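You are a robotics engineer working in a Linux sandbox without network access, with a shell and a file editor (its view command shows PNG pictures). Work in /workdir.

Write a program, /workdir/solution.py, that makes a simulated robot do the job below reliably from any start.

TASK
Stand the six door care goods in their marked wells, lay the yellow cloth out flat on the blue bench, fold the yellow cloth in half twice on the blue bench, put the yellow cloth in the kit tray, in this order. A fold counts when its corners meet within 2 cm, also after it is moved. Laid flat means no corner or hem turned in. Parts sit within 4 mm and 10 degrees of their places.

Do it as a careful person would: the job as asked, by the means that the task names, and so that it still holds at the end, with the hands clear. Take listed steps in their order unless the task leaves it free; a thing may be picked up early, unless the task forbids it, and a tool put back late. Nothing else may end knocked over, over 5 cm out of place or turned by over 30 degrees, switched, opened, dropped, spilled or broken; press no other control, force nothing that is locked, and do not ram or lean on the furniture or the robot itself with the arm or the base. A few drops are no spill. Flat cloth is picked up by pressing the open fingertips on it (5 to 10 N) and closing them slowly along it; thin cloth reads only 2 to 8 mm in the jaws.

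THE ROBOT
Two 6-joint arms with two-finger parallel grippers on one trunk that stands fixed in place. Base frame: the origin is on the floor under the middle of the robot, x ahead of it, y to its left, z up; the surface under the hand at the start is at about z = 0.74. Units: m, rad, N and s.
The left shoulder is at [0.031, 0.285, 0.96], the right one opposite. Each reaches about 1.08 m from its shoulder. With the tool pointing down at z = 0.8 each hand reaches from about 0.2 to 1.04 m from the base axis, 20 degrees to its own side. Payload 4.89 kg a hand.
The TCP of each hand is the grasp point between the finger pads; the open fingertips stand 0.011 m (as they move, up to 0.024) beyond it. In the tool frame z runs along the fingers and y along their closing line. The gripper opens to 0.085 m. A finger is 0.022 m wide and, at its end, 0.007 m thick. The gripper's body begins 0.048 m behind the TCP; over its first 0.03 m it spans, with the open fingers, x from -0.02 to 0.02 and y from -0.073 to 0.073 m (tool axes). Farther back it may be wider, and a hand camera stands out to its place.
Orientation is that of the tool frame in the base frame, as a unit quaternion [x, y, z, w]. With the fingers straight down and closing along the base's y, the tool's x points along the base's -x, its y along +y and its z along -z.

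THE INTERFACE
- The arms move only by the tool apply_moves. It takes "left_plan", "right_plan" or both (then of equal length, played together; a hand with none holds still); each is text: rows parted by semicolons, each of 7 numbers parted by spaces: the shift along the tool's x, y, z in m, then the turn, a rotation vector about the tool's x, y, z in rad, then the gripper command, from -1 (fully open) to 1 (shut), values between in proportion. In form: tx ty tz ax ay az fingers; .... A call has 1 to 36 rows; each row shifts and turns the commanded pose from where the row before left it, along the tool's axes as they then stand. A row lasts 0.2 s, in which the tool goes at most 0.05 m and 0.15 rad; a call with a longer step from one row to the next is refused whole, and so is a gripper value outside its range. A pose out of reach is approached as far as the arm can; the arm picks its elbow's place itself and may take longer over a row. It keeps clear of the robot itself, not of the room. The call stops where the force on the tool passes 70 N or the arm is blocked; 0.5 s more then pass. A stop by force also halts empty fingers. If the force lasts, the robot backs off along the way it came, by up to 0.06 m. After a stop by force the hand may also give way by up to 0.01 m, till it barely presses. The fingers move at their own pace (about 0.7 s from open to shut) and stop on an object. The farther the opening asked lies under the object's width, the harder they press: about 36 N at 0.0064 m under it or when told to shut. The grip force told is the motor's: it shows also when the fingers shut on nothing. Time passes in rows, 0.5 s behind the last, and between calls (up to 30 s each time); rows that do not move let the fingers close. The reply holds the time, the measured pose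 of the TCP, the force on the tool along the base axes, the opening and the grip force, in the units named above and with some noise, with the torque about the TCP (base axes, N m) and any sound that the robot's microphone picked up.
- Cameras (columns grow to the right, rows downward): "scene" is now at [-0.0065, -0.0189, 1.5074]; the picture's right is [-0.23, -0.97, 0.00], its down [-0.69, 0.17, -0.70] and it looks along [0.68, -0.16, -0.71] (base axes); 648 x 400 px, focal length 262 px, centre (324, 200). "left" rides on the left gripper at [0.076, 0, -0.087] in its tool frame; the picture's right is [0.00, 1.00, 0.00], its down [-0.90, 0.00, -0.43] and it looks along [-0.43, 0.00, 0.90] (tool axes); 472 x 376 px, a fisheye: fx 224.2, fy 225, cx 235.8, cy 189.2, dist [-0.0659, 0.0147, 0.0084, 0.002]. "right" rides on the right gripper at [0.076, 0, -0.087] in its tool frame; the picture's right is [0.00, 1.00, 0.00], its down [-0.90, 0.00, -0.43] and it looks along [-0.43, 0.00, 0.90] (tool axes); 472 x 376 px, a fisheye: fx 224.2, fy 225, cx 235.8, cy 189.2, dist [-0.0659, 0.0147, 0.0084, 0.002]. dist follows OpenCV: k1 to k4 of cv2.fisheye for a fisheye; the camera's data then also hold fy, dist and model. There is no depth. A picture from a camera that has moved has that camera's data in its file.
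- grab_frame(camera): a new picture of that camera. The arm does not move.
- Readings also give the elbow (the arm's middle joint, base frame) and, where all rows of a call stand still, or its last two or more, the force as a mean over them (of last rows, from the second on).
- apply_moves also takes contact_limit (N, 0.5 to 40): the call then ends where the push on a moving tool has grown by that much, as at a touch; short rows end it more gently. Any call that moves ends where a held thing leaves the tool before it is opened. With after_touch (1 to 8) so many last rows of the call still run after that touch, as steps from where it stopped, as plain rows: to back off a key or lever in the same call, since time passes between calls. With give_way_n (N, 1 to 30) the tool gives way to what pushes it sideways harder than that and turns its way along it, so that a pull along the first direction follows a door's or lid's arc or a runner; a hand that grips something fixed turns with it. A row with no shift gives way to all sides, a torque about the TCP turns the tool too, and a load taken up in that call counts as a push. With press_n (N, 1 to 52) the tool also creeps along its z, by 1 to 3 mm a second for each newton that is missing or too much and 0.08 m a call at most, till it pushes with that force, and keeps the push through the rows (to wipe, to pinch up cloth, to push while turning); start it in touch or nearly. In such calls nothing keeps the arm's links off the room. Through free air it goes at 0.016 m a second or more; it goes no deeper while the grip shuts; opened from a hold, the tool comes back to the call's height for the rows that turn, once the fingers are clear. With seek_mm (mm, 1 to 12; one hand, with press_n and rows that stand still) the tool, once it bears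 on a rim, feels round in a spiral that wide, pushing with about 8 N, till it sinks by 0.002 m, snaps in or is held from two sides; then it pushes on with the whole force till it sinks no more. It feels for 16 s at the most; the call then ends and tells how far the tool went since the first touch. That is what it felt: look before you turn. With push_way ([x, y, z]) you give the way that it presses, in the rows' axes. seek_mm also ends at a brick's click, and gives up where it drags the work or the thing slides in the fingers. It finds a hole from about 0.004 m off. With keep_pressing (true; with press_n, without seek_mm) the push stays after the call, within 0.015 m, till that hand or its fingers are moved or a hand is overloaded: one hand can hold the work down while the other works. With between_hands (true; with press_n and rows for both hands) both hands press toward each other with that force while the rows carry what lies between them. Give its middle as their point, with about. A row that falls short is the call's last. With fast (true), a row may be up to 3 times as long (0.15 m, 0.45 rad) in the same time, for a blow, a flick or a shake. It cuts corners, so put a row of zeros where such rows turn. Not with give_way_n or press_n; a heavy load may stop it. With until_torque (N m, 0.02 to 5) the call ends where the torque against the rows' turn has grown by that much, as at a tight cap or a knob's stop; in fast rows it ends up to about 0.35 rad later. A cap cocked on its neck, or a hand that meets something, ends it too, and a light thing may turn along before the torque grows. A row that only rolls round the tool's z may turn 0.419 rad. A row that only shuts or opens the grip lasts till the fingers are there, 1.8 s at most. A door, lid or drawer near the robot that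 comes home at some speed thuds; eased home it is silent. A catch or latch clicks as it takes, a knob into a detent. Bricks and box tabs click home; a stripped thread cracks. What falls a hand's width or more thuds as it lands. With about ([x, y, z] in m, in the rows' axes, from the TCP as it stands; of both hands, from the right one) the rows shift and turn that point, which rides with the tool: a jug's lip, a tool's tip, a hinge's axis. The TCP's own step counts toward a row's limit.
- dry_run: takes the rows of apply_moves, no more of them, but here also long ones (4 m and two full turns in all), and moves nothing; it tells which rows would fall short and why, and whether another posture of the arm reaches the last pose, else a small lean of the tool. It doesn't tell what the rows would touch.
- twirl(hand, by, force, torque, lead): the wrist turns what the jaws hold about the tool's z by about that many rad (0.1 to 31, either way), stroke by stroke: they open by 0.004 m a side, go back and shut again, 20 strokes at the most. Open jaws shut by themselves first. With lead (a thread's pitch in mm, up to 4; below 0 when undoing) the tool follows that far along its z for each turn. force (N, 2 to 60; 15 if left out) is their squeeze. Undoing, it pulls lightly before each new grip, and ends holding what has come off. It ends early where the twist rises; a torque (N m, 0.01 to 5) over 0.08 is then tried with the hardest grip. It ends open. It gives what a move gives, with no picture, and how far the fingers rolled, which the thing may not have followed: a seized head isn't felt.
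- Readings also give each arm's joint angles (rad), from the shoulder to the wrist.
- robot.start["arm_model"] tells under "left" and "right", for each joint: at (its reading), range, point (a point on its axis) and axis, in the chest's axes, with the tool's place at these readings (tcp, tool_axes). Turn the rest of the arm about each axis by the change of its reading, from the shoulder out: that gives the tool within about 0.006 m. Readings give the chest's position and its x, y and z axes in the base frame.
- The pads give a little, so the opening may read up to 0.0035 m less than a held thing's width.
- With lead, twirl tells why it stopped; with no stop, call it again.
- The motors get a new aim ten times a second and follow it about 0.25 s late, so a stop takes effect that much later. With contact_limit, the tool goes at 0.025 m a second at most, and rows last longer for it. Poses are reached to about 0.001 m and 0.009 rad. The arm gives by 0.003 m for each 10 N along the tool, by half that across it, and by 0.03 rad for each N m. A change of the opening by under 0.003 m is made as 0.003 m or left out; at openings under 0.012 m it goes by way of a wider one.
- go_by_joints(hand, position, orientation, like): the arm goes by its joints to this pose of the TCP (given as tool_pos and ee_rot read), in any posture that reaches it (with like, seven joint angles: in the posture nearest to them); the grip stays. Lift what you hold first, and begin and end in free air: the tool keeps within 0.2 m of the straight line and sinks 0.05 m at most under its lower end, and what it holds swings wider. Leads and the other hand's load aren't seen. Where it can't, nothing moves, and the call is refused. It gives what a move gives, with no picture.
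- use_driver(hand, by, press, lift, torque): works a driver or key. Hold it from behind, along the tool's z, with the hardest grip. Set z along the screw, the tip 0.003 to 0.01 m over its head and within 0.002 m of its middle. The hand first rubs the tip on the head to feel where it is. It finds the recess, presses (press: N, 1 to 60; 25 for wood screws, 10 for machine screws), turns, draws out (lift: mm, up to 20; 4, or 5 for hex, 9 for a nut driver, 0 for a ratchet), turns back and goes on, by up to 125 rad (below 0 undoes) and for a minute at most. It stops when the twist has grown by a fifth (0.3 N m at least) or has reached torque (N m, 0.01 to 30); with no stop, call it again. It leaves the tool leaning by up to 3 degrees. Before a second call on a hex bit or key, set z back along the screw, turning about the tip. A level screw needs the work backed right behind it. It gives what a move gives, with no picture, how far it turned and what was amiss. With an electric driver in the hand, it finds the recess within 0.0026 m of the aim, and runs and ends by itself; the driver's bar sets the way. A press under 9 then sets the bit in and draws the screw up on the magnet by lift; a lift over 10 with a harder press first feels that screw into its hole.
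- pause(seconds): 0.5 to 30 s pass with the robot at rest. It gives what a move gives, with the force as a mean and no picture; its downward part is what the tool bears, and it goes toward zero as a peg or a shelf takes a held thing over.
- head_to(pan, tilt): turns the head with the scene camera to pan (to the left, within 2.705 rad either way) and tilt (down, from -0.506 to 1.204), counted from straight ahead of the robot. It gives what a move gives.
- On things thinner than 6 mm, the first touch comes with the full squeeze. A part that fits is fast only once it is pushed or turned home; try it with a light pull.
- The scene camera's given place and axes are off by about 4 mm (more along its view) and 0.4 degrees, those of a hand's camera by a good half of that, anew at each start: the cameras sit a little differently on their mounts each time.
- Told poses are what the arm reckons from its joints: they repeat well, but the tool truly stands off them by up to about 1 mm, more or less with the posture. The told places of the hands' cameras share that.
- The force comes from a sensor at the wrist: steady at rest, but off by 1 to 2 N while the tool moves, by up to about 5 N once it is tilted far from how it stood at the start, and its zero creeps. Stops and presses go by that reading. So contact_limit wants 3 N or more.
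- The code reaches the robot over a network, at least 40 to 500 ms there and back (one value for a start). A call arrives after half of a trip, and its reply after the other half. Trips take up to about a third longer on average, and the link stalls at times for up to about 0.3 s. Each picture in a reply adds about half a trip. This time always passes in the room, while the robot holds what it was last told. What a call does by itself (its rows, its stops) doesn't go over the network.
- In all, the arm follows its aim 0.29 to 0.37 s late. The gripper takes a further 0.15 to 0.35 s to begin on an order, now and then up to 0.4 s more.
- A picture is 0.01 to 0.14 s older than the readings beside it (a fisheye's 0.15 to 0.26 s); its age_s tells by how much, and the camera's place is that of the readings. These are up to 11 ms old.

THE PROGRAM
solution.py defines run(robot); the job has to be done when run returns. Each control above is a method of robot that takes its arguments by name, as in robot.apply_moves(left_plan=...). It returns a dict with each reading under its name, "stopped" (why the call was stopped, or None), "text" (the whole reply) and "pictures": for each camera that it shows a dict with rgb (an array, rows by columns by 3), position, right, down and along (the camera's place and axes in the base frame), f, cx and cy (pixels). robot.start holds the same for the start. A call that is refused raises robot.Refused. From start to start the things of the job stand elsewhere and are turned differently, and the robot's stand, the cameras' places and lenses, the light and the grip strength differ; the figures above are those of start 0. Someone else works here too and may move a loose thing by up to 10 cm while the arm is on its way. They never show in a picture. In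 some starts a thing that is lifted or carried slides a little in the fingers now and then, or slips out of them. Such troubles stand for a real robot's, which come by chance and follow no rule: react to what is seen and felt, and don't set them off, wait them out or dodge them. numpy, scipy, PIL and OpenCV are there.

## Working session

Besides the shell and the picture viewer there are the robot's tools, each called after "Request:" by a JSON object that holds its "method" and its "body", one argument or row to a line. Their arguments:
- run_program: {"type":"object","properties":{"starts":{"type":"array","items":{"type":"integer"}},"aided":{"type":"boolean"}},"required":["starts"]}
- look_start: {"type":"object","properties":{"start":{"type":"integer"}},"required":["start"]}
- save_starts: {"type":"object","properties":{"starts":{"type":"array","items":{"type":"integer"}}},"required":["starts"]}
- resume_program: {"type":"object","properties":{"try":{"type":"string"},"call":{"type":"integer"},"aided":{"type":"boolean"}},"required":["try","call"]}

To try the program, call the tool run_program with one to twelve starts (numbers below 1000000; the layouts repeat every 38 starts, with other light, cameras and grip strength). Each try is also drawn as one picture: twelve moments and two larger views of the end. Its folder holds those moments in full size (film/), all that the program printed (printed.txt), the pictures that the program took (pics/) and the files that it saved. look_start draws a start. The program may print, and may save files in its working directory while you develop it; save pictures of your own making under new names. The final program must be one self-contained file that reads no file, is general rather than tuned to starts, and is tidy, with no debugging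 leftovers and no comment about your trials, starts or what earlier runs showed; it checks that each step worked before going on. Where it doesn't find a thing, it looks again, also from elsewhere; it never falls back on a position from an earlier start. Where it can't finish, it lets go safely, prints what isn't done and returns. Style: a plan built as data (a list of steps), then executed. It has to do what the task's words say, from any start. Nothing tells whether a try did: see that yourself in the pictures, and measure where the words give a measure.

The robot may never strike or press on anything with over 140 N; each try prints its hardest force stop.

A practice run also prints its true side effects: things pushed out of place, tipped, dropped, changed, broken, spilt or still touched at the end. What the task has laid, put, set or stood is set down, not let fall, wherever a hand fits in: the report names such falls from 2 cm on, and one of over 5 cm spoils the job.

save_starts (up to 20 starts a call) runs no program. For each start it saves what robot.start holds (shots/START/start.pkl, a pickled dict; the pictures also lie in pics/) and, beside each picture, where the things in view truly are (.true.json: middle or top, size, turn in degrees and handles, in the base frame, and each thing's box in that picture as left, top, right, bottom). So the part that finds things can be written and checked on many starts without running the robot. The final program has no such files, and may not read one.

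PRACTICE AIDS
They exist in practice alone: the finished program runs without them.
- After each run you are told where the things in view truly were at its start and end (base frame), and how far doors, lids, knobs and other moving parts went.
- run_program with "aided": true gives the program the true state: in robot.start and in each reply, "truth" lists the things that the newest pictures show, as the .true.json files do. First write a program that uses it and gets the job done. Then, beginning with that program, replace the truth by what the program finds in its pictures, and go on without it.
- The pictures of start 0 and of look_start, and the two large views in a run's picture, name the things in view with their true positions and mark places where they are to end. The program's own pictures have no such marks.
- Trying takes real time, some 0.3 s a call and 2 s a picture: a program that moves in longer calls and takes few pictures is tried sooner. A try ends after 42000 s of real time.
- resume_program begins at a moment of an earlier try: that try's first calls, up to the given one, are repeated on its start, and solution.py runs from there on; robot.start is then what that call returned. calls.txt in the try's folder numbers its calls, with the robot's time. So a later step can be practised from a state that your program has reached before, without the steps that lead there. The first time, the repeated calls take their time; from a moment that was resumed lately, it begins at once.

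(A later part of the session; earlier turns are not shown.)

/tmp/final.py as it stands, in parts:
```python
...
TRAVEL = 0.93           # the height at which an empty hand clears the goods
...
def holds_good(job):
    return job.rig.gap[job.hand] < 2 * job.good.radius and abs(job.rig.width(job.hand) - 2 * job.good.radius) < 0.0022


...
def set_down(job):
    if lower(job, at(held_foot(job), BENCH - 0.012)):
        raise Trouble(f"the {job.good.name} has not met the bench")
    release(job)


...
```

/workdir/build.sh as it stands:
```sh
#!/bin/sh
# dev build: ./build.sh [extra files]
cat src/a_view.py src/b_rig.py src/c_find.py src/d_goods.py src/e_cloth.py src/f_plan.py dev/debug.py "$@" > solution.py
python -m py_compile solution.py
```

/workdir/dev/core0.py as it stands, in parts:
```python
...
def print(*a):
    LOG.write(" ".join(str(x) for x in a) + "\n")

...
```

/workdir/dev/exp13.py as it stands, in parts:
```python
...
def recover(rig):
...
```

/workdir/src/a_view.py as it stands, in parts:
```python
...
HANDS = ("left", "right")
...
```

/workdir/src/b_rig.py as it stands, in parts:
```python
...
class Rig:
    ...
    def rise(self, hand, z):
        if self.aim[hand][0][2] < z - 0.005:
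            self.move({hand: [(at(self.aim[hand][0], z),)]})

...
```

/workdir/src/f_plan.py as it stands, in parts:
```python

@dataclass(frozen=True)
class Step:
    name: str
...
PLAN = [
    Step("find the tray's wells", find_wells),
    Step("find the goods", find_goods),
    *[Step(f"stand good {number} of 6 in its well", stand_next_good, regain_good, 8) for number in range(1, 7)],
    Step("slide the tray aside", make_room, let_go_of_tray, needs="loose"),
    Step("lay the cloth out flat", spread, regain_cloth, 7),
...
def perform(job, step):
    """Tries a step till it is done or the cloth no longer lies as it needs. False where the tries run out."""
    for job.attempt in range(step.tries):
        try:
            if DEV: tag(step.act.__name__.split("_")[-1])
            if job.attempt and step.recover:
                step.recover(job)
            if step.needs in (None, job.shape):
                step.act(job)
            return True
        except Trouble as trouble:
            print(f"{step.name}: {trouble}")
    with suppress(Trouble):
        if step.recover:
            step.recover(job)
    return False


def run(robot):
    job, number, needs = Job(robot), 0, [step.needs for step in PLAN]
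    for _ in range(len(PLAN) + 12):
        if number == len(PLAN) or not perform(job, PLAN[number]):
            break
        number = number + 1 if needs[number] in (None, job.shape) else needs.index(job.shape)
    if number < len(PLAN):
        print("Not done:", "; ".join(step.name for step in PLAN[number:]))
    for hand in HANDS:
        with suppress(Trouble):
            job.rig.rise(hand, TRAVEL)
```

View /workdir/pics/m.png

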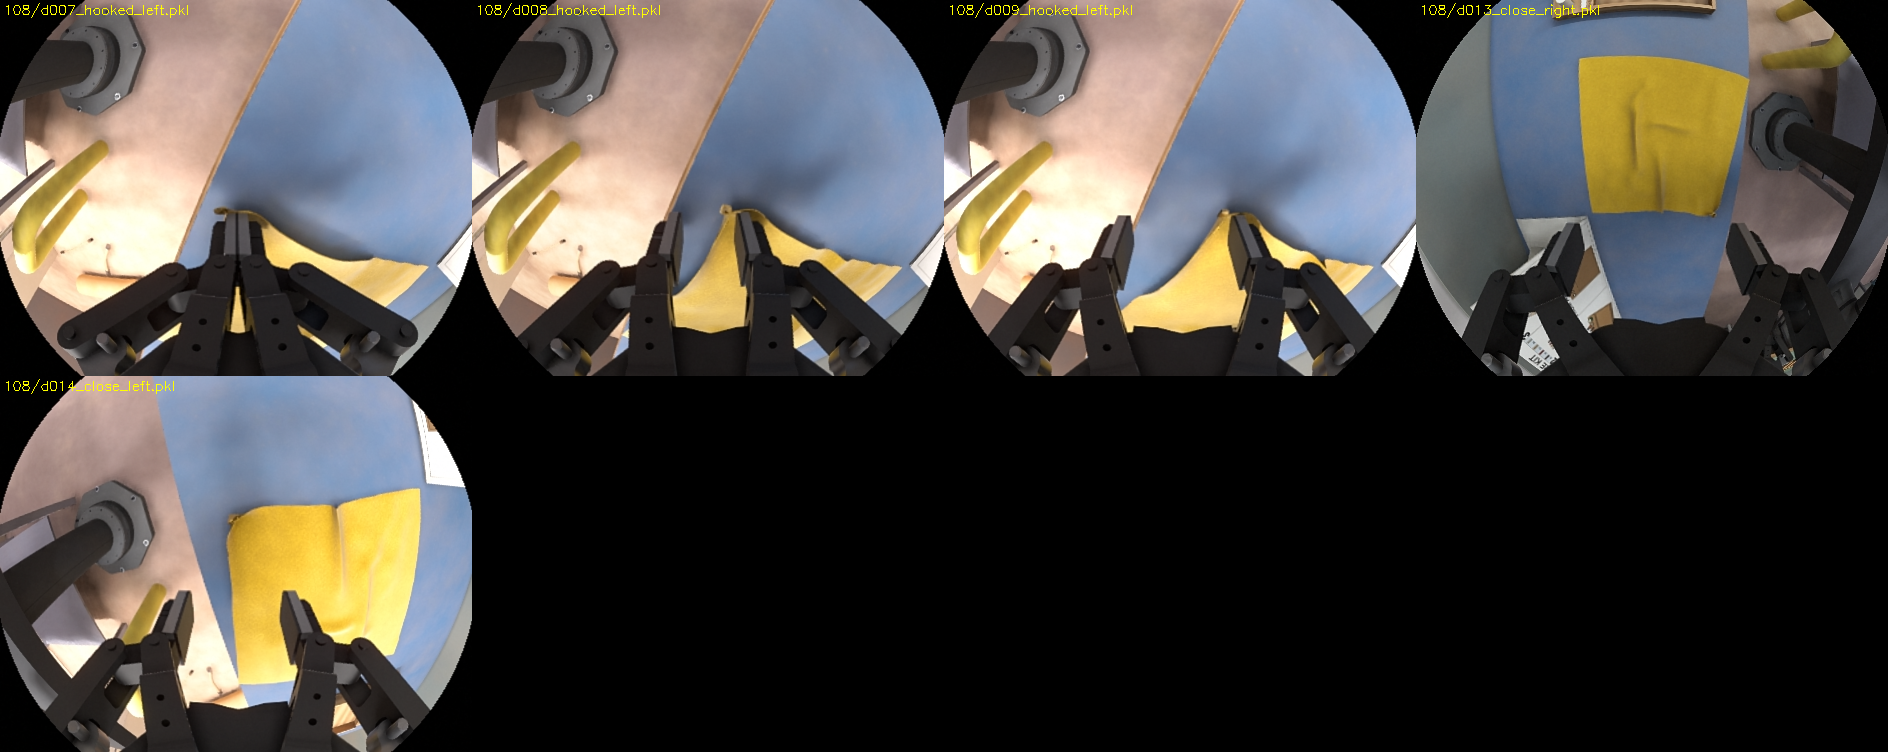

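```bash
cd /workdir
python - <<'EOF'
p='src/f_plan.py'; s=open(p).read()
s=s.replace('''        except Trouble as trouble:
            print(f"{step.name}: {trouble}")
    with suppress(Trouble):
        if step.recover:
            step.recover(job)
    return False
''','''        except MISHAPS as trouble:
            print(f"{step.name}: {trouble}")
    with suppress(*MISHAPS):
        if step.recover:
            step.recover(job)
    return False


def let_go(job):
    """Puts down a good that is still held and leaves both hands open and clear."""
    with suppress(Trouble):
        if job.held is not None and holds_good(job):
            set_down(job)
    for hand in HANDS:
        with suppress(Trouble):
            job.rig.rise(hand, TRAVEL)
''')
s=s.replace('''    for hand in HANDS:
        with suppress(Trouble):
            job.rig.rise(hand, TRAVEL)
''' if False else '''step.name for step in PLAN[number:]))
    for hand in HANDS:
        with suppress(Trouble):
            job.rig.rise(hand, TRAVEL)
''','''step.name for step in PLAN[number:]))
    let_go(job)
''')
s=s.replace('''leaves both hands open and clear''','''lifts both hands clear''')
s=s.replace('''@dataclass(frozen=True)
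class Step:''','''MISHAPS = (Trouble, ValueError, IndexError, cv2.error)     # the last three: a picture shows too little to measure


@dataclass(frozen=True)
class Step:''')
open(p,'w').write(s)
EOF
cat src/f_plan.py | tail -42; ./build.sh dev/exp25.py; export OMP_NUM_THREADS=1; python dev/fake2.py goods 2>&1 | tail -5; for s in 40 42 44 46 47 49 50 51; do echo $s $(grep -cE "^WALLTEST" runs/036_start$s/log.txt) $(grep -E "^RESCUED|GIVEUP" runs/036_start$s/log.txt | tr '\n' ';'); done
```

```text
    Step("slide the tray back", put_tray_back, let_go_of_tray, needs="quarter"),
    Step("put the cloth in the tray", stow, regain_cloth, 4, "quarter"),
]


def perform(job, step):
    """Tries a step till it is done or the cloth no longer lies as it needs. False where the tries run out."""
    for job.attempt in range(step.tries):
        try:
            if DEV: tag(step.act.__name__.split("_")[-1])
            if job.attempt and step.recover:
                step.recover(job)
            if step.needs in (None, job.shape):
                step.act(job)
            return True
        except MISHAPS as trouble:
            print(f"{step.name}: {trouble}")
    with suppress(*MISHAPS):
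        if step.recover:
            step.recover(job)
    return False


def let_go(job):
    """Puts down a good that is still held and lifts both hands clear."""
    with suppress(Trouble):
        if job.held is not None and holds_good(job):
            set_down(job)
    for hand in HANDS:
        with suppress(Trouble):
            job.rig.rise(hand, TRAVEL)


def run(robot):
    job, number, needs = Job(robot), 0, [step.needs for step in PLAN]
    for _ in range(len(PLAN) + 12):
        if number == len(PLAN) or not perform(job, PLAN[number]):
            break
        number = number + 1 if needs[number] in (None, job.shape) else needs.index(job.shape)
    if number < len(PLAN):
        print("Not done:", "; ".join(step.name for step in PLAN[number:]))
    let_go(job)
 [ 0.     0.   ]
 [ 0.035  2.862]
 [-1.152  4.765]
 [-2.967  2.967]
 [-3.054  3.054]]
40 3 RESCUED after 1;RESCUED after 1;RESCUED after 1;
42 3 RESCUED after 1;RESCUED after 1;RESCUED after 2;
44 3 RESCUED after 2;RESCUED after 1;RESCUED after 1;
46 3 RESCUED after 2;RESCUED after 1;RESCUED after 2;
47 3 RESCUED after 1;RESCUED after 1;RESCUED after 1;
49 3 RESCUED after 1;RESCUED after 1;RESCUED after 1;
50 1 GIVEUP;
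51 3 RESCUED after 1;RESCUED after 1;RESCUED after 1;
```

Request:
{"method": "run_program", "body": {
  "starts": [50,44,46,42,52,53],
  "aided": true
}}

```text
start 50: the program ran to its end; ended at 463 s after 248 calls; force stops 0; side effects: care oak on the floor; picture: runs/042_start50/film.png
truly, at the start (base frame, m): white wax stick middle [0.758, 0.427, 0.767], turned -10.0 degrees; beige wax stick middle [0.708, 0.171, 0.767], turned 99.0 degrees; red wax stick middle [0.846, 0.144, 0.767], turned -57.0 degrees; brown wax stick middle [0.829, 0.437, 0.767], turned -154.0 degrees; door oil bottle middle [0.848, 0.195, 0.78], turned -13.0 degrees; green wax tin middle [0.711, 0.279, 0.757], turned -48.0 degrees; yellow cloth middle [0.838, -0.074, 0.755], its own corners [[0.781, -0.032, 0.741], [0.746, -0.087, 0.75], [0.926, -0.108, 0.741], [0.862, 0.012, 0.741]], 27% lying open; blue bench top [0.84, -0.08, 0.74], turned -90.0 degrees; kit tray top [0.762, -0.33, 0.746], turned -90.0 degrees; kit tray middle [0.795, -0.33, 0.755], turned -90.0 degrees
truly, at the end (base frame, m): white wax stick middle [0.758, 0.427, 0.767], turned -10.0 degrees; beige wax stick middle [0.554, -0.296, 0.009], turned -66.0 degrees; red wax stick middle [0.846, 0.144, 0.767], turned -57.0 degrees; brown wax stick middle [0.829, 0.437, 0.767], turned -154.0 degrees; door oil bottle middle [0.848, 0.195, 0.78], turned -13.0 degrees; green wax tin middle [0.711, 0.279, 0.757], turned -48.0 degrees; yellow cloth middle [0.838, -0.074, 0.755], its own corners [[0.781, -0.032, 0.741], [0.746, -0.087, 0.75], [0.926, -0.108, 0.741], [0.862, 0.012, 0.741]], 27% lying open; blue bench top [0.84, -0.08, 0.74], turned -90.0 degrees; kit tray top [0.762,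 -0.331, 0.746], turned -90.0 degrees; kit tray middle [0.795, -0.331, 0.755], turned -90.0 degrees; care kit leaflet middle [0.987, 0.3, 0.873], turned -90.0 degrees

start 44: the program ran to its end; ended at 1020 s after 455 calls; force stops 0; side effects: none; picture: runs/042_start44/film.png
truly, at the start (base frame, m): white wax stick middle [0.641, 0.253, 0.767], turned -125.0 degrees; beige wax stick middle [0.845, 0.302, 0.767], turned 173.0 degrees; red wax stick middle [0.698, 0.157, 0.767], turned -52.0 degrees; brown wax stick middle [0.732, 0.301, 0.767], turned 48.0 degrees; door oil bottle middle [0.84, 0.136, 0.78], turned -47.0 degrees; green wax tin middle [0.806, 0.383, 0.757], turned -6.0 degrees; yellow cloth middle [0.776, -0.054, 0.757], its own corners [[0.72, 0.011, 0.741], [0.675, -0.03, 0.755], [0.845, -0.099, 0.741], [0.847, 0.01, 0.741]], 30% lying open; kit tray top [0.762, -0.33, 0.746], turned -90.0 degrees; kit tray middle [0.795, -0.33, 0.755], turned -90.0 degrees
truly, at the end (base frame, m): white wax stick middle [0.899, -0.231, 0.773], turned 98.0 degrees; beige wax stick middle [0.845, 0.302, 0.767], turned 173.0 degrees; red wax stick middle [0.898, -0.293, 0.773], turned 80.0 degrees; brown wax stick middle [0.732, 0.301, 0.767], turned 48.0 degrees; door oil bottle middle [0.898, -0.361, 0.786], turned -99.0 degrees; green wax tin middle [0.806, 0.383, 0.757], turned -6.0 degrees; yellow cloth middle [0.776, -0.054, 0.757], its own corners [[0.72, 0.011, 0.741], [0.675, -0.03, 0.755], [0.845, -0.099, 0.741], [0.847, 0.01, 0.741]], 30% lying open; blue bench top [0.84, -0.08, 0.74], turned -90.0 degrees; kit tray top [0.759, -0.325, 0.746], turned -90.0 degrees; kit tray middle [0.792, -0.325, 0.755], turned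 -90.0 degrees; care kit leaflet middle [0.987, 0.295, 0.873], turned -89.0 degrees

start 46: the program ran to its end; ended at 967 s after 518 calls; force stops 0; side effects: none; picture: runs/042_start46/film.png
truly, at the start (base frame, m): white wax stick middle [0.834, 0.462, 0.767], turned 29.0 degrees; beige wax stick middle [0.702, 0.337, 0.767], turned -79.0 degrees; red wax stick middle [0.672, 0.289, 0.767], turned 105.0 degrees; brown wax stick middle [0.823, 0.19, 0.767], turned 12.0 degrees; door oil bottle middle [0.8, 0.385, 0.78], turned -54.0 degrees; green wax tin middle [0.725, 0.161, 0.757], turned -67.0 degrees; yellow cloth middle [0.853, -0.085, 0.758], its own corners [[0.762, -0.021, 0.748], [0.752, -0.105, 0.745], [0.945, -0.111, 0.741], [0.87, -0.01, 0.745]], 30% lying open; blue bench top [0.84, -0.08, 0.74], turned -90.0 degrees; kit tray top [0.762, -0.33, 0.746], turned -90.0 degrees; kit tray middle [0.795, -0.33, 0.755], turned -90.0 degrees
truly, at the end (base frame, m): white wax stick middle [0.834, 0.462, 0.767], turned 29.0 degrees; beige wax stick middle [0.899, -0.267, 0.773], turned -79.0 degrees; red wax stick middle [0.899, -0.298, 0.773], turned 115.0 degrees; brown wax stick middle [0.9, -0.33, 0.773], turned -152.0 degrees; door oil bottle middle [0.899, -0.367, 0.786], turned 54.0 degrees; green wax tin middle [0.9, -0.413, 0.763], turned -66.0 degrees; yellow cloth middle [0.853, -0.085, 0.758], its own corners [[0.762, -0.021, 0.748], [0.752, -0.105, 0.745], [0.945, -0.111, 0.741], [0.87, -0.01, 0.745]], 30% lying open; blue bench top [0.84, -0.08, 0.74], turned -90.0 degrees; kit tray top [0.761, -0.331, 0.746], turned -90.0 degrees; kit tray middle [0.794, -0.331, 0.755], turned -90.0 degrees; care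 kit leaflet middle [0.985, 0.295, 0.873], turned -92.0 degrees

start 42: the program ran to its end; ended at 1030 s after 537 calls; force stops 0; side effects: none; picture: runs/042_start42/film.png
truly, at the start (base frame, m): white wax stick middle [0.82, 0.347, 0.767], turned -83.0 degrees; beige wax stick middle [0.751, 0.383, 0.767], turned -8.0 degrees; red wax stick middle [0.736, 0.305, 0.767], turned -149.0 degrees; brown wax stick middle [0.804, 0.265, 0.767], turned -114.0 degrees; door oil bottle middle [0.752, 0.456, 0.78], turned 20.0 degrees; green wax tin middle [0.677, 0.27, 0.757], turned 14.0 degrees; yellow cloth middle [0.811, -0.033, 0.755], its own corners [[0.724, 0.029, 0.741], [0.707, -0.053, 0.749], [0.887, -0.078, 0.741], [0.89, 0.059, 0.741]], 36% lying open; blue bench top [0.84, -0.08, 0.74], turned -90.0 degrees; kit tray top [0.762, -0.33, 0.746], turned -90.0 degrees; kit tray middle [0.795, -0.33, 0.755], turned -90.0 degrees
truly, at the end (base frame, m): white wax stick middle [0.899, -0.236, 0.773], turned -83.0 degrees; beige wax stick middle [0.899, -0.267, 0.773], turned -9.0 degrees; red wax stick middle [0.899, -0.298, 0.773], turned 63.0 degrees; brown wax stick middle [0.9, -0.33, 0.773], turned 99.0 degrees; door oil bottle middle [0.901, -0.366, 0.786], turned -29.0 degrees; green wax tin middle [0.901, -0.413, 0.763], turned 14.0 degrees; yellow cloth middle [0.811, -0.033, 0.755], its own corners [[0.724, 0.029, 0.741], [0.707, -0.053, 0.749], [0.887, -0.078, 0.741], [0.89, 0.059, 0.741]], 36% lying open; blue bench top [0.84, -0.08, 0.74], turned -90.0 degrees; kit tray top [0.762, -0.333, 0.746], turned -89.0 degrees; kit tray middle [0.795, -0.333, 0.755], turned -89.0 degrees; care kit leaflet middle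 [0.954, 0.301, 0.873], turned -91.0 degrees

start 52: the program ran to its end; ended at 863 s after 449 calls; force stops 0; side effects: none; picture: runs/042_start52/film.png
truly, at the start (base frame, m): white wax stick middle [0.734, 0.342, 0.767], turned 137.0 degrees; beige wax stick middle [0.632, 0.123, 0.767], turned -149.0 degrees; red wax stick middle [0.858, 0.394, 0.767], turned -150.0 degrees; brown wax stick middle [0.67, 0.282, 0.767], turned 32.0 degrees; door oil bottle middle [0.739, 0.265, 0.78], turned 9.0 degrees; green wax tin middle [0.74, 0.439, 0.757], turned 16.0 degrees; yellow cloth middle [0.779, -0.078, 0.758], its own corners [[0.709, -0.018, 0.741], [0.684, -0.1, 0.754], [0.861, -0.094, 0.741], [0.807, 0.011, 0.741]], 25% lying open; blue bench top [0.84, -0.08, 0.74], turned -90.0 degrees; kit tray top [0.762, -0.33, 0.746], turned -90.0 degrees; kit tray middle [0.795, -0.33, 0.755], turned -90.0 degrees
truly, at the end (base frame, m): white wax stick middle [0.734, 0.342, 0.767], turned 137.0 degrees; beige wax stick middle [0.897, -0.267, 0.773], turned 124.0 degrees; red wax stick middle [0.858, 0.394, 0.767], turned -150.0 degrees; brown wax stick middle [0.897, -0.328, 0.773], turned 23.0 degrees; door oil bottle middle [0.895, -0.365, 0.786], turned 127.0 degrees; green wax tin middle [0.74, 0.439, 0.757], turned 16.0 degrees; yellow cloth middle [0.779, -0.078, 0.758], its own corners [[0.709, -0.018, 0.741], [0.684, -0.1, 0.754], [0.861, -0.094, 0.741], [0.807, 0.011, 0.741]], 25% lying open; blue bench top [0.84, -0.08, 0.74], turned -90.0 degrees; kit tray top [0.757, -0.33, 0.746], turned -90.0 degrees; kit tray middle [0.79, -0.33, 0.755], turned -90.0 degrees; care kit leaflet middle [0.987, 0.3, 0.873],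 turned -90.0 degrees

start 53: the program ran to its end; ended at 541 s after 277 calls; force stops 0; side effects: none; picture: runs/042_start53/film.png
truly, at the start (base frame, m): white wax stick middle [0.781, 0.293, 0.767], turned -174.0 degrees; beige wax stick middle [0.783, 0.2, 0.767], turned 16.0 degrees; red wax stick middle [0.837, 0.458, 0.767], turned -28.0 degrees; brown wax stick middle [0.858, 0.241, 0.767], turned -33.0 degrees; door oil bottle middle [0.768, 0.089, 0.78], turned -169.0 degrees; green wax tin middle [0.731, 0.392, 0.757], turned 10.0 degrees; yellow cloth middle [0.825, -0.052, 0.756], its own corners [[0.743, -0.012, 0.741], [0.721, -0.067, 0.751], [0.909, -0.068, 0.741], [0.894, 0.037, 0.741]], 30% lying open; blue bench top [0.84, -0.08, 0.74], turned -90.0 degrees; kit tray top [0.762, -0.33, 0.746], turned -90.0 degrees; kit tray middle [0.795, -0.33, 0.755], turned -90.0 degrees
truly, at the end (base frame, m): white wax stick middle [0.895, -0.236, 0.773], turned 98.0 degrees; beige wax stick middle [0.895, -0.266, 0.773], turned 12.0 degrees; red wax stick middle [0.837, 0.458, 0.767], turned -28.0 degrees; brown wax stick middle [0.858, 0.241, 0.767], turned -33.0 degrees; door oil bottle middle [0.896, -0.365, 0.786], turned 1.0 degrees; green wax tin middle [0.731, 0.392, 0.757], turned 10.0 degrees; yellow cloth middle [0.825, -0.052, 0.756], its own corners [[0.743, -0.012, 0.741], [0.721, -0.067, 0.751], [0.909, -0.068, 0.741], [0.894, 0.037, 0.741]], 30% lying open; blue bench top [0.84, -0.08, 0.74], turned -90.0 degrees; kit tray top [0.757, -0.33, 0.746], turned -90.0 degrees; kit tray middle [0.79, -0.33, 0.755], turned -90.0 degrees; care kit leaflet middle [0.987, 0.3, 0.873], turned -90.0 degrees
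```

```bash
cd /workdir; for s in 50 44 46 42 52 53; do echo $s $(grep -cE "^WALLTEST" runs/042_start$s/log.txt) $(grep -E "^RESCUED|GIVEUP|TROUBLE" runs/042_start$s/log.txt | cut -c1-70 | tr '\n' ';'); done; sed -n '/^BYWALL/,$p' runs/042_start50/log.txt | cut -c1-230 | head -75
```

```text
50 1 TROUBLE stopped in row 28 (right hand): the held thing left the tool; ;TROUBLE the beige wax stick is not in the jaws;TROUBLE the beige wax stick is not in the jaws;TROUBLE the beige wax stick is not in the jaws;TROUBLE the beige wax stick is not in the jaws;GIVEUP;
44 3 TROUBLE a finger has met something;TROUBLE a finger has met something;TROUBLE a finger has met something;RESCUED after 4;RESCUED after 1;RESCUED after 1;
46 3 RESCUED after 1;RESCUED after 1;RESCUED after 1;
42 3 RESCUED after 1;RESCUED after 1;RESCUED after 1;
52 3 RESCUED after 1;RESCUED after 1;RESCUED after 1;
53 3 RESCUED after 1;SETUP TROUBLE stopped in row 15 (right hand): the held thing left the ;RESCUED after 1;SETUP TROUBLE stopped in row 23 (right hand): the held thing left the ;RESCUED after 1;
BYWALL -0.0030000000000003826 {'name': 'beige wax stick', 'centre': [0.761, -0.428, 0.755], 'size': [0.018, 0.018, 0.055], 'yaw': 90.0, 'tilt': 90, 'foot_top_z': [0.745, 0.765]}
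== rescue
  t=150.4 r [ 0.7626 -0.4053  0.9002] e0.1 w=0.0341 g=0.0 F=[0.3, -0.2, 0.0]   (1s)
  t=151.6 r [ 0.7625 -0.4052  0.93  ] e0.1 w=0.0341 g=0.0 F=[-0.1, 0.0, 0.3]   (1s)
  t=153.2 r [ 0.7501 -0.3282  0.9796] e0.5 w=0.0341 g=0.2 F=[0.2, -0.5, 0.2]   (1s)
  t=156.4 r [ 0.8122 -0.3284  0.96  ] e0.4 w=0.0852 g=0.1 F=[-0.6, 0.1, 0.5]   (2s)
CLOTH rescue [[0.781, -0.032, 0.741], [0.746, -0.087, 0.75], [0.926, -0.108, 0.741], [0.862, 0.012, 0.741]] 0.782 0.27
  t=160.9 r [ 0.8122 -0.3285  0.9605] e0.7 w=0.0852 g=0.0 F=[-0.1, 0.0, 0.3]   (2s)
CLOTH rescue [[0.781, -0.032, 0.741], [0.746, -0.087, 0.75], [0.926, -0.108, 0.741], [0.862, 0.012, 0.741]] 0.782 0.27
  t=165.5 r [ 0.8122 -0.3284  0.9603] e0.5 w=0.0852 g=0.1 F=[0.2, -0.2, 0.3]   (2s)
CLOTH rescue [[0.781, -0.032, 0.741], [0.746, -0.087, 0.75], [0.926, -0.108, 0.741], [0.862, 0.012, 0.741]] 0.782 0.27
REFOUND [ 0.7617 -0.4271  0.755 ] [ 0.9987 -0.0519  0.    ] 0.9080432534217835 {'name': 'beige wax stick', 'centre': [0.761, -0.428, 0.755], 'size': [0.018, 0.018, 0.055], 'yaw': 90.0, 'tilt': 90, 'foot_top_z': [0.745, 0.765]}
  t=176.8 r [ 0.7613 -0.4267  0.8578] e0.6 w=0.0852 g=0.0 F=[0.3, -0.1, 0.3]   (7s)
  t=179.2 r [ 0.7613 -0.4268  0.8575] e0.3 w=0.0000 g=34.9 F=[0.4, -0.3, 0.3]   (2s)
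  t=181.1 r [ 0.7611 -0.4258  0.8002] e0.8 w=0.0000 g=34.2 F=[0.0, 0.0, 0.9]   (2s)
  t=183.1 r [ 0.7613 -0.4249  0.7882] e12.2 w=0.0000 g=34.5 F=[0.2, 0.2, 1.7] {'contact_limit': 3} {'stopped': "stopped in row 7 (right hand): the force on the tool changed by as much as was asked; the commanded pose now lies on t
  t=184.9 r [ 0.7595 -0.4092  0.7871] e1.2 w=0.0000 g=34.7 F=[0.1, -0.5, 1.1] {'press_n': 4}  (2s)
  t=186.1 r [ 0.7596 -0.4093  0.7995] e0.5 w=0.0000 g=34.7 F=[-0.4, -0.5, -0.5]   (1s)
  t=187.3 r [ 0.7607 -0.4181  0.8004] e0.5 w=0.0000 g=34.4 F=[0.5, 0.5, 0.1]   (1s)
  t=189.2 r [ 0.7607 -0.4178  0.7884] e12.4 w=0.0000 g=34.3 F=[0.0, 0.0, 0.9] {'contact_limit': 3} {'stopped': "stopped in row 7 (right hand): the force on the tool changed by as much as was asked; the commanded pose now lies on t
  t=191.0 r [ 0.7595 -0.4017  0.7875] e0.9 w=0.0000 g=34.6 F=[1.1, 0.2, 2.2] {'press_n': 4}  (2s)
  t=192.2 r [ 0.7594 -0.4018  0.7987] e1.3 w=0.0000 g=35.1 F=[0.3, -0.1, -0.4]   (1s)
  t=193.8 r [ 0.7603 -0.4017  0.9303] e1.0 w=0.0000 g=34.8 F=[0.0, -0.2, 0.3]   (1s)
  t=195.3 r [ 0.7504 -0.3276  0.98  ] e0.6 w=0.0000 g=34.9 F=[0.0, -0.8, 0.2]   (1s)
  t=198.5 r [ 0.8121 -0.3281  0.96  ] e0.1 w=0.0848 g=0.1 F=[0.2, 0.1, 0.0]   (3s)
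THING rescue beige wax stick [0.759, -0.412, 0.755] yaw -90.0 tilt 90
CLOTH rescue [[0.781, -0.032, 0.741], [0.746, -0.087, 0.75], [0.926, -0.108, 0.741], [0.862, 0.012, 0.741]] 0.782 0.27
  t=203.1 r [ 0.8123 -0.328   0.9604] e0.5 w=0.0848 g=0.0 F=[0.5, 0.3, 0.2]   (2s)
CLOTH rescue [[0.781, -0.032, 0.741], [0.746, -0.087, 0.75], [0.926, -0.108, 0.741], [0.862, 0.012, 0.741]] 0.782 0.27
  t=207.7 r [ 0.8123 -0.3281  0.9602] e0.4 w=0.0848 g=0.1 F=[0.2, -0.5, 0.5]   (2s)
CLOTH rescue [[0.781, -0.032, 0.741], [0.746, -0.087, 0.75], [0.926, -0.108, 0.741], [0.862, 0.012, 0.741]] 0.782 0.27
REFOUND [ 0.7595 -0.4104  0.755 ] [-0.9998  0.022   0.    ] 0.8289116024971008 {'name': 'beige wax stick', 'centre': [0.759, -0.412, 0.755], 'size': [0.018, 0.018, 0.055], 'yaw': -90.0, 'tilt': 90, 'foot_top_z': [0.743, 0.767]}
  t=218.8 r [ 0.7597 -0.4106  0.859 ] e1.0 w=0.0848 g=0.1 F=[0.1, -0.5, 0.7]   (7s)
  t=221.4 r [ 0.7597 -0.4106  0.8591] e0.1 w=0.0000 g=35.4 F=[0.3, -0.3, 0.9]   (2s)
  t=223.4 r [ 0.7597 -0.4086  0.8003] e0.6 w=0.0000 g=35.7 F=[-0.3, 0.2, 0.7]   (2s)
  t=225.4 r [ 0.7596 -0.4087  0.7882] e12.2 w=0.0000 g=35.2 F=[0.1, -0.2, 1.4] {'contact_limit': 3} {'stopped': "stopped in row 7 (right hand): the force on the tool changed by as much as was asked; the commanded pose now lies on 
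  t=227.2 r [ 0.7581 -0.392   0.786 ] e2.4 w=0.0000 g=35.2 F=[0.0, -0.8, 0.5] {'press_n': 4}  (2s)
  t=228.3 r [ 0.7583 -0.3922  0.8001] e0.3 w=0.0000 g=35.9 F=[0.2, 0.3, 0.1]   (1s)
  t=229.5 r [ 0.7583 -0.4018  0.7994] e0.7 w=0.0000 g=35.5 F=[0.1, 0.4, 0.3]   (1s)
  t=231.4 r [ 0.7583 -0.4017  0.7882] e12.2 w=0.0000 g=35.4 F=[-1.5, 0.2, 4.8] {'contact_limit': 3} {'stopped': "stopped in row 6 (right hand): the force on the tool changed by as much as was asked; the commanded pose now lies on 
  t=233.2 r [ 0.7563 -0.3852  0.7847] e3.6 w=0.0000 g=35.6 F=[0.0, -0.2, 0.8] {'press_n': 4}  (2s)
  t=234.4 r [ 0.756  -0.3853  0.8001] e0.3 w=0.0000 g=35.5 F=[-0.2, 0.5, 0.2]   (1s)
  t=235.9 r [ 0.7564 -0.3861  0.9305] e1.0 w=0.0000 g=35.2 F=[0.0, 0.1, -0.4]   (1s)
  t=237.3 r [ 0.7491 -0.3283  0.9791] e1.3 w=0.0000 g=35.2 F=[0.1, -0.1, 0.1]   (1s)
  t=240.5 r [ 0.8124 -0.3285  0.9601] e0.6 w=0.0852 g=0.0 F=[0.1, -0.4, 0.1]   (2s)
THING rescue beige wax stick [0.758, -0.401, 0.755] yaw -90.0 tilt 90
CLOTH rescue [[0.781, -0.032, 0.741], [0.746, -0.087, 0.75], [0.926, -0.108, 0.741], [0.862, 0.012, 0.741]] 0.782 0.27
  t=245.1 r [ 0.8125 -0.3278  0.9606] e0.8 w=0.0852 g=0.1 F=[0.2, -0.5, -0.2]   (2s)
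CLOTH rescue [[0.781, -0.032, 0.741], [0.746, -0.087, 0.75], [0.926, -0.108, 0.741], [0.862, 0.012, 0.741]] 0.782 0.27
  t=249.6 r [ 0.8122 -0.3277  0.9595] e0.6 w=0.0852 g=0.2 F=[0.1, 0.1, 0.4]   (2s)
CLOTH rescue [[0.781, -0.032, 0.741], [0.746, -0.087, 0.75], [0.926, -0.108, 0.741], [0.862, 0.012, 0.741]] 0.782 0.27
REFOUND [ 0.7579 -0.3985  0.755 ] [-0.9998 -0.02    0.    ] 0.7330032944679261 {'name': 'beige wax stick', 'centre': [0.758, -0.401, 0.755], 'size': [0.018, 0.018, 0.055], 'yaw': -90.0, 'tilt': 90, 'foot_top_z': [0.745, 0.765]}
== standup
  t=261.0 r [ 0.7525 -0.3991  0.8598] e0.5 w=0.0852 g=0.0 F=[1.0, 0.3, 1.0]   (8s)
  t=263.8 r [ 0.7476 -0.3998  0.8078] e0.7 w=0.0345 g=0.0 F=[1.3, 0.3, 1.0]   (2s)
  t=266.0 r [ 0.7484 -0.3986  0.7727] e0.9 w=0.0345 g=0.0 F=[0.8, 0.3, 1.6] {'contact_limit': 6}  (2s)
  t=267.8 r [ 0.7484 -0.3985  0.7726] e0.1 w=0.0179 g=16.1 F=[0.3, 0.6, 1.4]   (2s)
  carry [ 0.7849 -0.3938  0.797 ]
  t=269.1 r [ 0.748  -0.3984  0.8148] e0.5 w=0.0179 g=16.3 F=[0.6, 0.2, 0.4]   (1s)
  carry [ 0.63  -0.158  0.797]
  t=275.4 r [ 0.6672 -0.3075  0.8143] e149.5 w=0.0144 g=0.1 F=[-0.6, -0.3, -0.5]  {'stopped': 'stopped in row 28 (right hand): the held thing left the tool; the commanded pose is now the measured one'} (7s)
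TROUBLE stopped in row 28 (right hand): the held thing left the tool; the commanded pose is now the measured one
== rescue
  t=277.2 r [ 0.6672 -0.3073  0.8143] e0.2 w=0.0345 g=0.0 F=[-0.8, -1.0, -0.2]  {'heard': 'thud'} (2s)
  t=278.8 r [ 0.6671 -0.3072  0.93  ] e0.1 w=0.0345 g=0.0 F=[-0.7, -0.5, -1.2]   (1s)
  t=280.4 r [ 0.7496 -0.3275  0.9795] e0.8 w=0.0345 g=0.0 F=[-0.1, -0.1, 0.0]   (1s)
  t=283.5 r [ 0.8121 -0.3285  0.9606] e0.8 w=0.0852 g=0.0 F=[-0.2, -0.4, 0.5]   (2s)
THING rescue beige wax stick [0.554, -0.296, 0.009] yaw -66.0 tilt 90
CLOTH rescue [[0.781, -0.032, 0.741], [0.746, -0.087, 0.75], [0.926, -0.108, 0.741], [0.862, 0.012, 0.741]] 0.782 0.27
  t=288.1 r [ 0.8122 -0.3282  0.9589] e1.1 w=0.0852 g=0.0 F=[-0.1, -0.2, 0.3]   (2s)
CLOTH rescue [[0.781, -0.032, 0.741], [0.746, -0.087, 0.75], [0.926, -0.108, 0.741], [0.862, 0.012, 0.741]] 0.782 0.27
  t=292.6 r [ 0.8123 -0.3285  0.9603] e0.7 w=0.0852 g=0.1 F=[-0.2, -0.3, 0.0]   (2s)
CLOTH rescue [[0.781, -0.032, 0.741], [0.746, -0.087, 0.75], [0.926, -0.108, 0.741], [0.862, 0.012, 0.741]] 0.782 0.27
  t=298.3 r [ 0.699  -0.5176  0.9899] e1.1 w=0.0852 g=0.1 F=[-0.2, 0.3, 0.0]   (3s)
CLOTH rescue [[0.781, -0.032, 0.741], [0.746, -0.087, 0.75], [0.926, -0.108, 0.741], [0.862, 0.012, 0.741]] 0.782 0.27
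```

```bash
cd /workdir; sed -n '/^WALLTEST/,/^RESCUED/p' runs/042_start44/log.txt | grep -E "WALLTEST|BYWALL|REFOUND|THING|TROUBLE|RESCUED|contact_limit|press_n|standup|TRAY" | cut -c1-200 | head -60
```

```text
WALLTEST red wax stick [ 0.764 -0.224  0.746] [-0. -1. -0.] [ 1. -0.  0.]
  t=102.6 r [0.6988 0.1567 0.7973] e0.7 w=0.0343 g=0.1 F=[-0.1, 0.7, 0.0] {'contact_limit': 6}  (2s)
  t=116.1 r [ 0.7287 -0.2549  0.8034] e8.1 w=0.0181 g=17.5 F=[0.0, 0.9, 1.7] {'contact_limit': 4} {'stopped': "stopped in row 10 (right hand): the force on the tool changed by as much as was asked; th
THING setup red wax stick [0.763, -0.259, 0.755] yaw -97.0 tilt 90
  t=138.3 r [ 0.7632 -0.2897  0.7761] e0.4 w=0.0000 g=21.5 F=[0.3, 0.3, 1.0] {'contact_limit': 5}  (2s)
THING setup red wax stick [0.766, -0.231, 0.755] yaw -90.0 tilt 90
THING setup kit tray [0.795, -0.328, 0.755] yaw -90.0 tilt 0
BYWALL -0.0019999999999996323 {'name': 'red wax stick', 'centre': [0.766, -0.231, 0.755], 'size': [0.018, 0.018, 0.055], 'yaw': -90.0, 'tilt': 90, 'foot_top_z': [0.743, 0.767]}
REFOUND [ 0.7675 -0.232   0.755 ] [0.9998 0.0209 0.    ] 0.886471974849701 {'name': 'red wax stick', 'centre': [0.766, -0.231, 0.755], 'size': [0.018, 0.018, 0.055], 'yaw': -90.0, 'tilt': 90, 'foot_to
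  t=185.0 r [ 0.7674 -0.2341  0.7882] e12.2 w=0.0000 g=18.5 F=[-1.0, 1.0, 3.1] {'contact_limit': 3} {'stopped': "stopped in row 6 (right hand): the force on the tool changed by as much as was asked; t
  t=187.1 r [ 0.7682 -0.2501  0.7852] e3.0 w=0.0000 g=18.6 F=[-0.3, 1.4, 0.5] {'press_n': 4}  (2s)
  t=192.3 r [ 0.7679 -0.2413  0.7878] e11.8 w=0.0000 g=18.5 F=[-0.7, 1.1, 1.3] {'contact_limit': 3} {'stopped': "stopped in row 6 (right hand): the force on the tool changed by as much as was asked; t
  t=194.4 r [ 0.7685 -0.2568  0.7822] e5.6 w=0.0000 g=18.3 F=[-0.2, 0.9, 0.8] {'press_n': 4}  (2s)
THING rescue red wax stick [0.766, -0.237, 0.755] yaw -90.0 tilt 90
REFOUND [ 0.7668 -0.237   0.755 ] [ 1.    -0.003  0.   ] 0.9156991958618165 {'name': 'red wax stick', 'centre': [0.766, -0.237, 0.755], 'size': [0.018, 0.018, 0.055], 'yaw': -90.0, 'tilt': 90, 'foot_t
  t=230.3 r [ 0.7668 -0.2385  0.7883] e12.3 w=0.0000 g=20.5 F=[0.2, 0.7, 0.7] {'contact_limit': 3} {'stopped': "stopped in row 7 (right hand): the force on the tool changed by as much as was asked; th
  t=232.3 r [ 0.7668 -0.2542  0.7862] e2.1 w=0.0000 g=20.8 F=[0.5, 0.9, 0.3] {'press_n': 4}  (2s)
  t=237.5 r [ 0.7667 -0.2455  0.7883] e12.3 w=0.0000 g=20.6 F=[-0.1, 0.7, 1.5] {'contact_limit': 3} {'stopped': "stopped in row 6 (right hand): the force on the tool changed by as much as was asked; t
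  t=239.7 r [ 0.7666 -0.2623  0.7854] e3.0 w=0.0000 g=20.4 F=[-0.1, 1.5, 0.4] {'press_n': 4}  (2s)
THING rescue red wax stick [0.766, -0.248, 0.755] yaw 90.0 tilt 90
REFOUND [ 0.7671 -0.2483  0.755 ] [-0.9999  0.0161  0.    ] 0.9241012096405029 {'name': 'red wax stick', 'centre': [0.766, -0.248, 0.755], 'size': [0.018, 0.018, 0.055], 'yaw': 90.0, 'tilt': 90, 'foot
  t=275.3 r [ 0.7665 -0.2499  0.7881] e12.1 w=0.0000 g=20.5 F=[0.3, 0.7, 0.9] {'contact_limit': 3} {'stopped': "stopped in row 7 (right hand): the force on the tool changed by as much as was asked; th
  t=277.4 r [ 0.7666 -0.2655  0.7863] e1.9 w=0.0000 g=21.1 F=[0.4, 1.1, 0.4] {'press_n': 4}  (2s)
  t=282.8 r [ 0.7664 -0.2576  0.7878] e11.8 w=0.0000 g=20.6 F=[0.1, 0.9, 1.4] {'contact_limit': 3} {'stopped': "stopped in row 6 (right hand): the force on the tool changed by as much as was asked; th
  t=284.9 r [ 0.7667 -0.2732  0.7821] e5.7 w=0.0000 g=20.8 F=[-0.5, 0.7, 0.8] {'press_n': 4}  (2s)
THING rescue red wax stick [0.767, -0.25, 0.755] yaw 90.0 tilt 90
REFOUND [ 0.7682 -0.2512  0.755 ] [-1.      0.0063  0.    ] 0.9246054291725159 {'name': 'red wax stick', 'centre': [0.767, -0.25, 0.755], 'size': [0.018, 0.018, 0.055], 'yaw': 90.0, 'tilt': 90, 'foot_
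== standup
  t=318.8 r [ 0.7786 -0.251   0.7885] e15.4 w=0.0343 g=0.0 F=[-0.3, 0.4, 0.2] {'contact_limit': 6} {'stopped': "stopped in row 7 (right hand): the force on the tool changed by as much as was asked; th
TROUBLE a finger has met something
REFOUND [ 0.7685 -0.2511  0.755 ] [-1.      0.0011  0.    ] 0.9151536822319031 {'name': 'red wax stick', 'centre': [0.767, -0.25, 0.755], 'size': [0.018, 0.018, 0.055], 'yaw': 90.0, 'tilt': 90, 'foot_
== standup
  t=353.3 r [ 0.7794 -0.2519  0.7855] e12.5 w=0.0340 g=0.1 F=[0.6, 0.3, -0.5] {'contact_limit': 6} {'stopped': "stopped in row 7 (right hand): the force on the tool changed by as much as was asked; th
TROUBLE a finger has met something
REFOUND [ 0.7686 -0.2506  0.755 ] [1.     0.0009 0.    ] 0.9148242831230164 {'name': 'red wax stick', 'centre': [0.767, -0.25, 0.755], 'size': [0.018, 0.018, 0.055], 'yaw': 90.0, 'tilt': 90, 'foot_top
== standup
  t=387.6 r [ 0.7795 -0.2509  0.7837] e10.6 w=0.0335 g=0.0 F=[0.3, 0.3, -0.8] {'contact_limit': 6} {'stopped': "stopped in row 8 (right hand): the force on the tool changed by as much as was asked; th
TROUBLE a finger has met something
REFOUND [ 0.7682 -0.2505  0.755 ] [1.     0.0001 0.    ] 0.9141010046005249 {'name': 'red wax stick', 'centre': [0.767, -0.25, 0.755], 'size': [0.018, 0.018, 0.055], 'yaw': 90.0, 'tilt': 90, 'foot_top
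== standup
  t=424.2 r [ 0.7791 -0.2498  0.7723] e1.2 w=0.0343 g=0.0 F=[0.5, 0.1, -0.4] {'contact_limit': 6}  (3s)
  t=438.6 r [ 0.6123 -0.1605  0.7794] e12.9 w=0.0175 g=17.5 F=[-0.9, 0.4, 1.0] {'contact_limit': 4} {'stopped': "stopped in row 13 (right hand): the force on the tool changed by as much as was asked; 
THING red red wax stick [0.629, -0.16, 0.767] yaw 79.0 tilt 0
  t=457.3 r [ 0.6307 -0.1605  0.7962] e0.8 w=0.0340 g=0.1 F=[0.0, 0.4, 0.2] {'contact_limit': 6}  (1s)
THING red red wax stick [0.834, -0.296, 0.815] yaw 79.0 tilt 1
  t=472.1 r [ 0.9019 -0.2936  0.8218] e0.5 w=0.0181 g=17.4 F=[-0.2, 0.3, 0.0] {'contact_limit': 4}  (2s)
  t=476.2 r [ 0.9016 -0.2936  0.8024] e8.0 w=0.0181 g=17.3 F=[0.1, 1.3, 1.4] {'contact_limit': 4} {'stopped': "stopped in row 7 (right hand): the force on the tool changed by as much as was asked; the
RESCUED after 4
WALLTEST white wax stick [ 0.764 -0.224  0.746] [-0. -1. -0.] [ 1. -0.  0.]
THING ref red wax stick [0.901, -0.293, 0.773] yaw 79.0 tilt 0
  t=509.5 l [0.6426 0.2521 0.7966] e0.4 w=0.0343 g=0.1 F=[-0.2, 0.6, 0.4] {'contact_limit': 6}  (2s)
  t=519.8 l [0.6417 0.1002 0.7966] e12.0 w=0.0181 g=17.3 F=[-0.6, 1.0, 1.2] {'contact_limit': 4} {'stopped': "stopped in row 13 (left hand): the force on the tool changed by as much as was asked; the 
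THING setup white wax stick [0.641, 0.1, 0.767] yaw -125.0 tilt 0
  t=540.4 r [0.6417 0.1    0.7965] e0.6 w=0.0343 g=0.0 F=[0.0, 0.6, 0.5] {'contact_limit': 6}  (2s)
  t=553.7 r [ 0.7285 -0.2544  0.8026] e7.8 w=0.0181 g=17.1 F=[0.6, 0.3, 0.2] {'contact_limit': 4} {'stopped': "stopped in row 10 (right hand): the force on the tool changed by as much as was asked; th
THING setup white wax stick [0.762, -0.257, 0.755] yaw -94.0 tilt 90
  t=575.7 r [ 0.7622 -0.2881  0.7763] e0.4 w=0.0000 g=20.7 F=[-0.3, 0.6, -0.1] {'contact_limit': 5}  (2s)
THING setup white wax stick [0.764, -0.231, 0.755] yaw -92.0 tilt 90
BYWALL -0.0019999999999996323 {'name': 'white wax stick', 'centre': [0.764, -0.231, 0.755], 'size': [0.018, 0.018, 0.055], 'yaw': -92.0, 'tilt': 90, 'foot_top_z': [0.743, 0.767]}
REFOUND [ 0.7641 -0.2302  0.755 ] [ 0.9997 -0.0233  0.    ] 0.9789925932884217 {'name': 'white wax stick', 'centre': [0.764, -0.231, 0.755], 'size': [0.018, 0.018, 0.055], 'yaw': -92.0, 'tilt': 90, 'f
```

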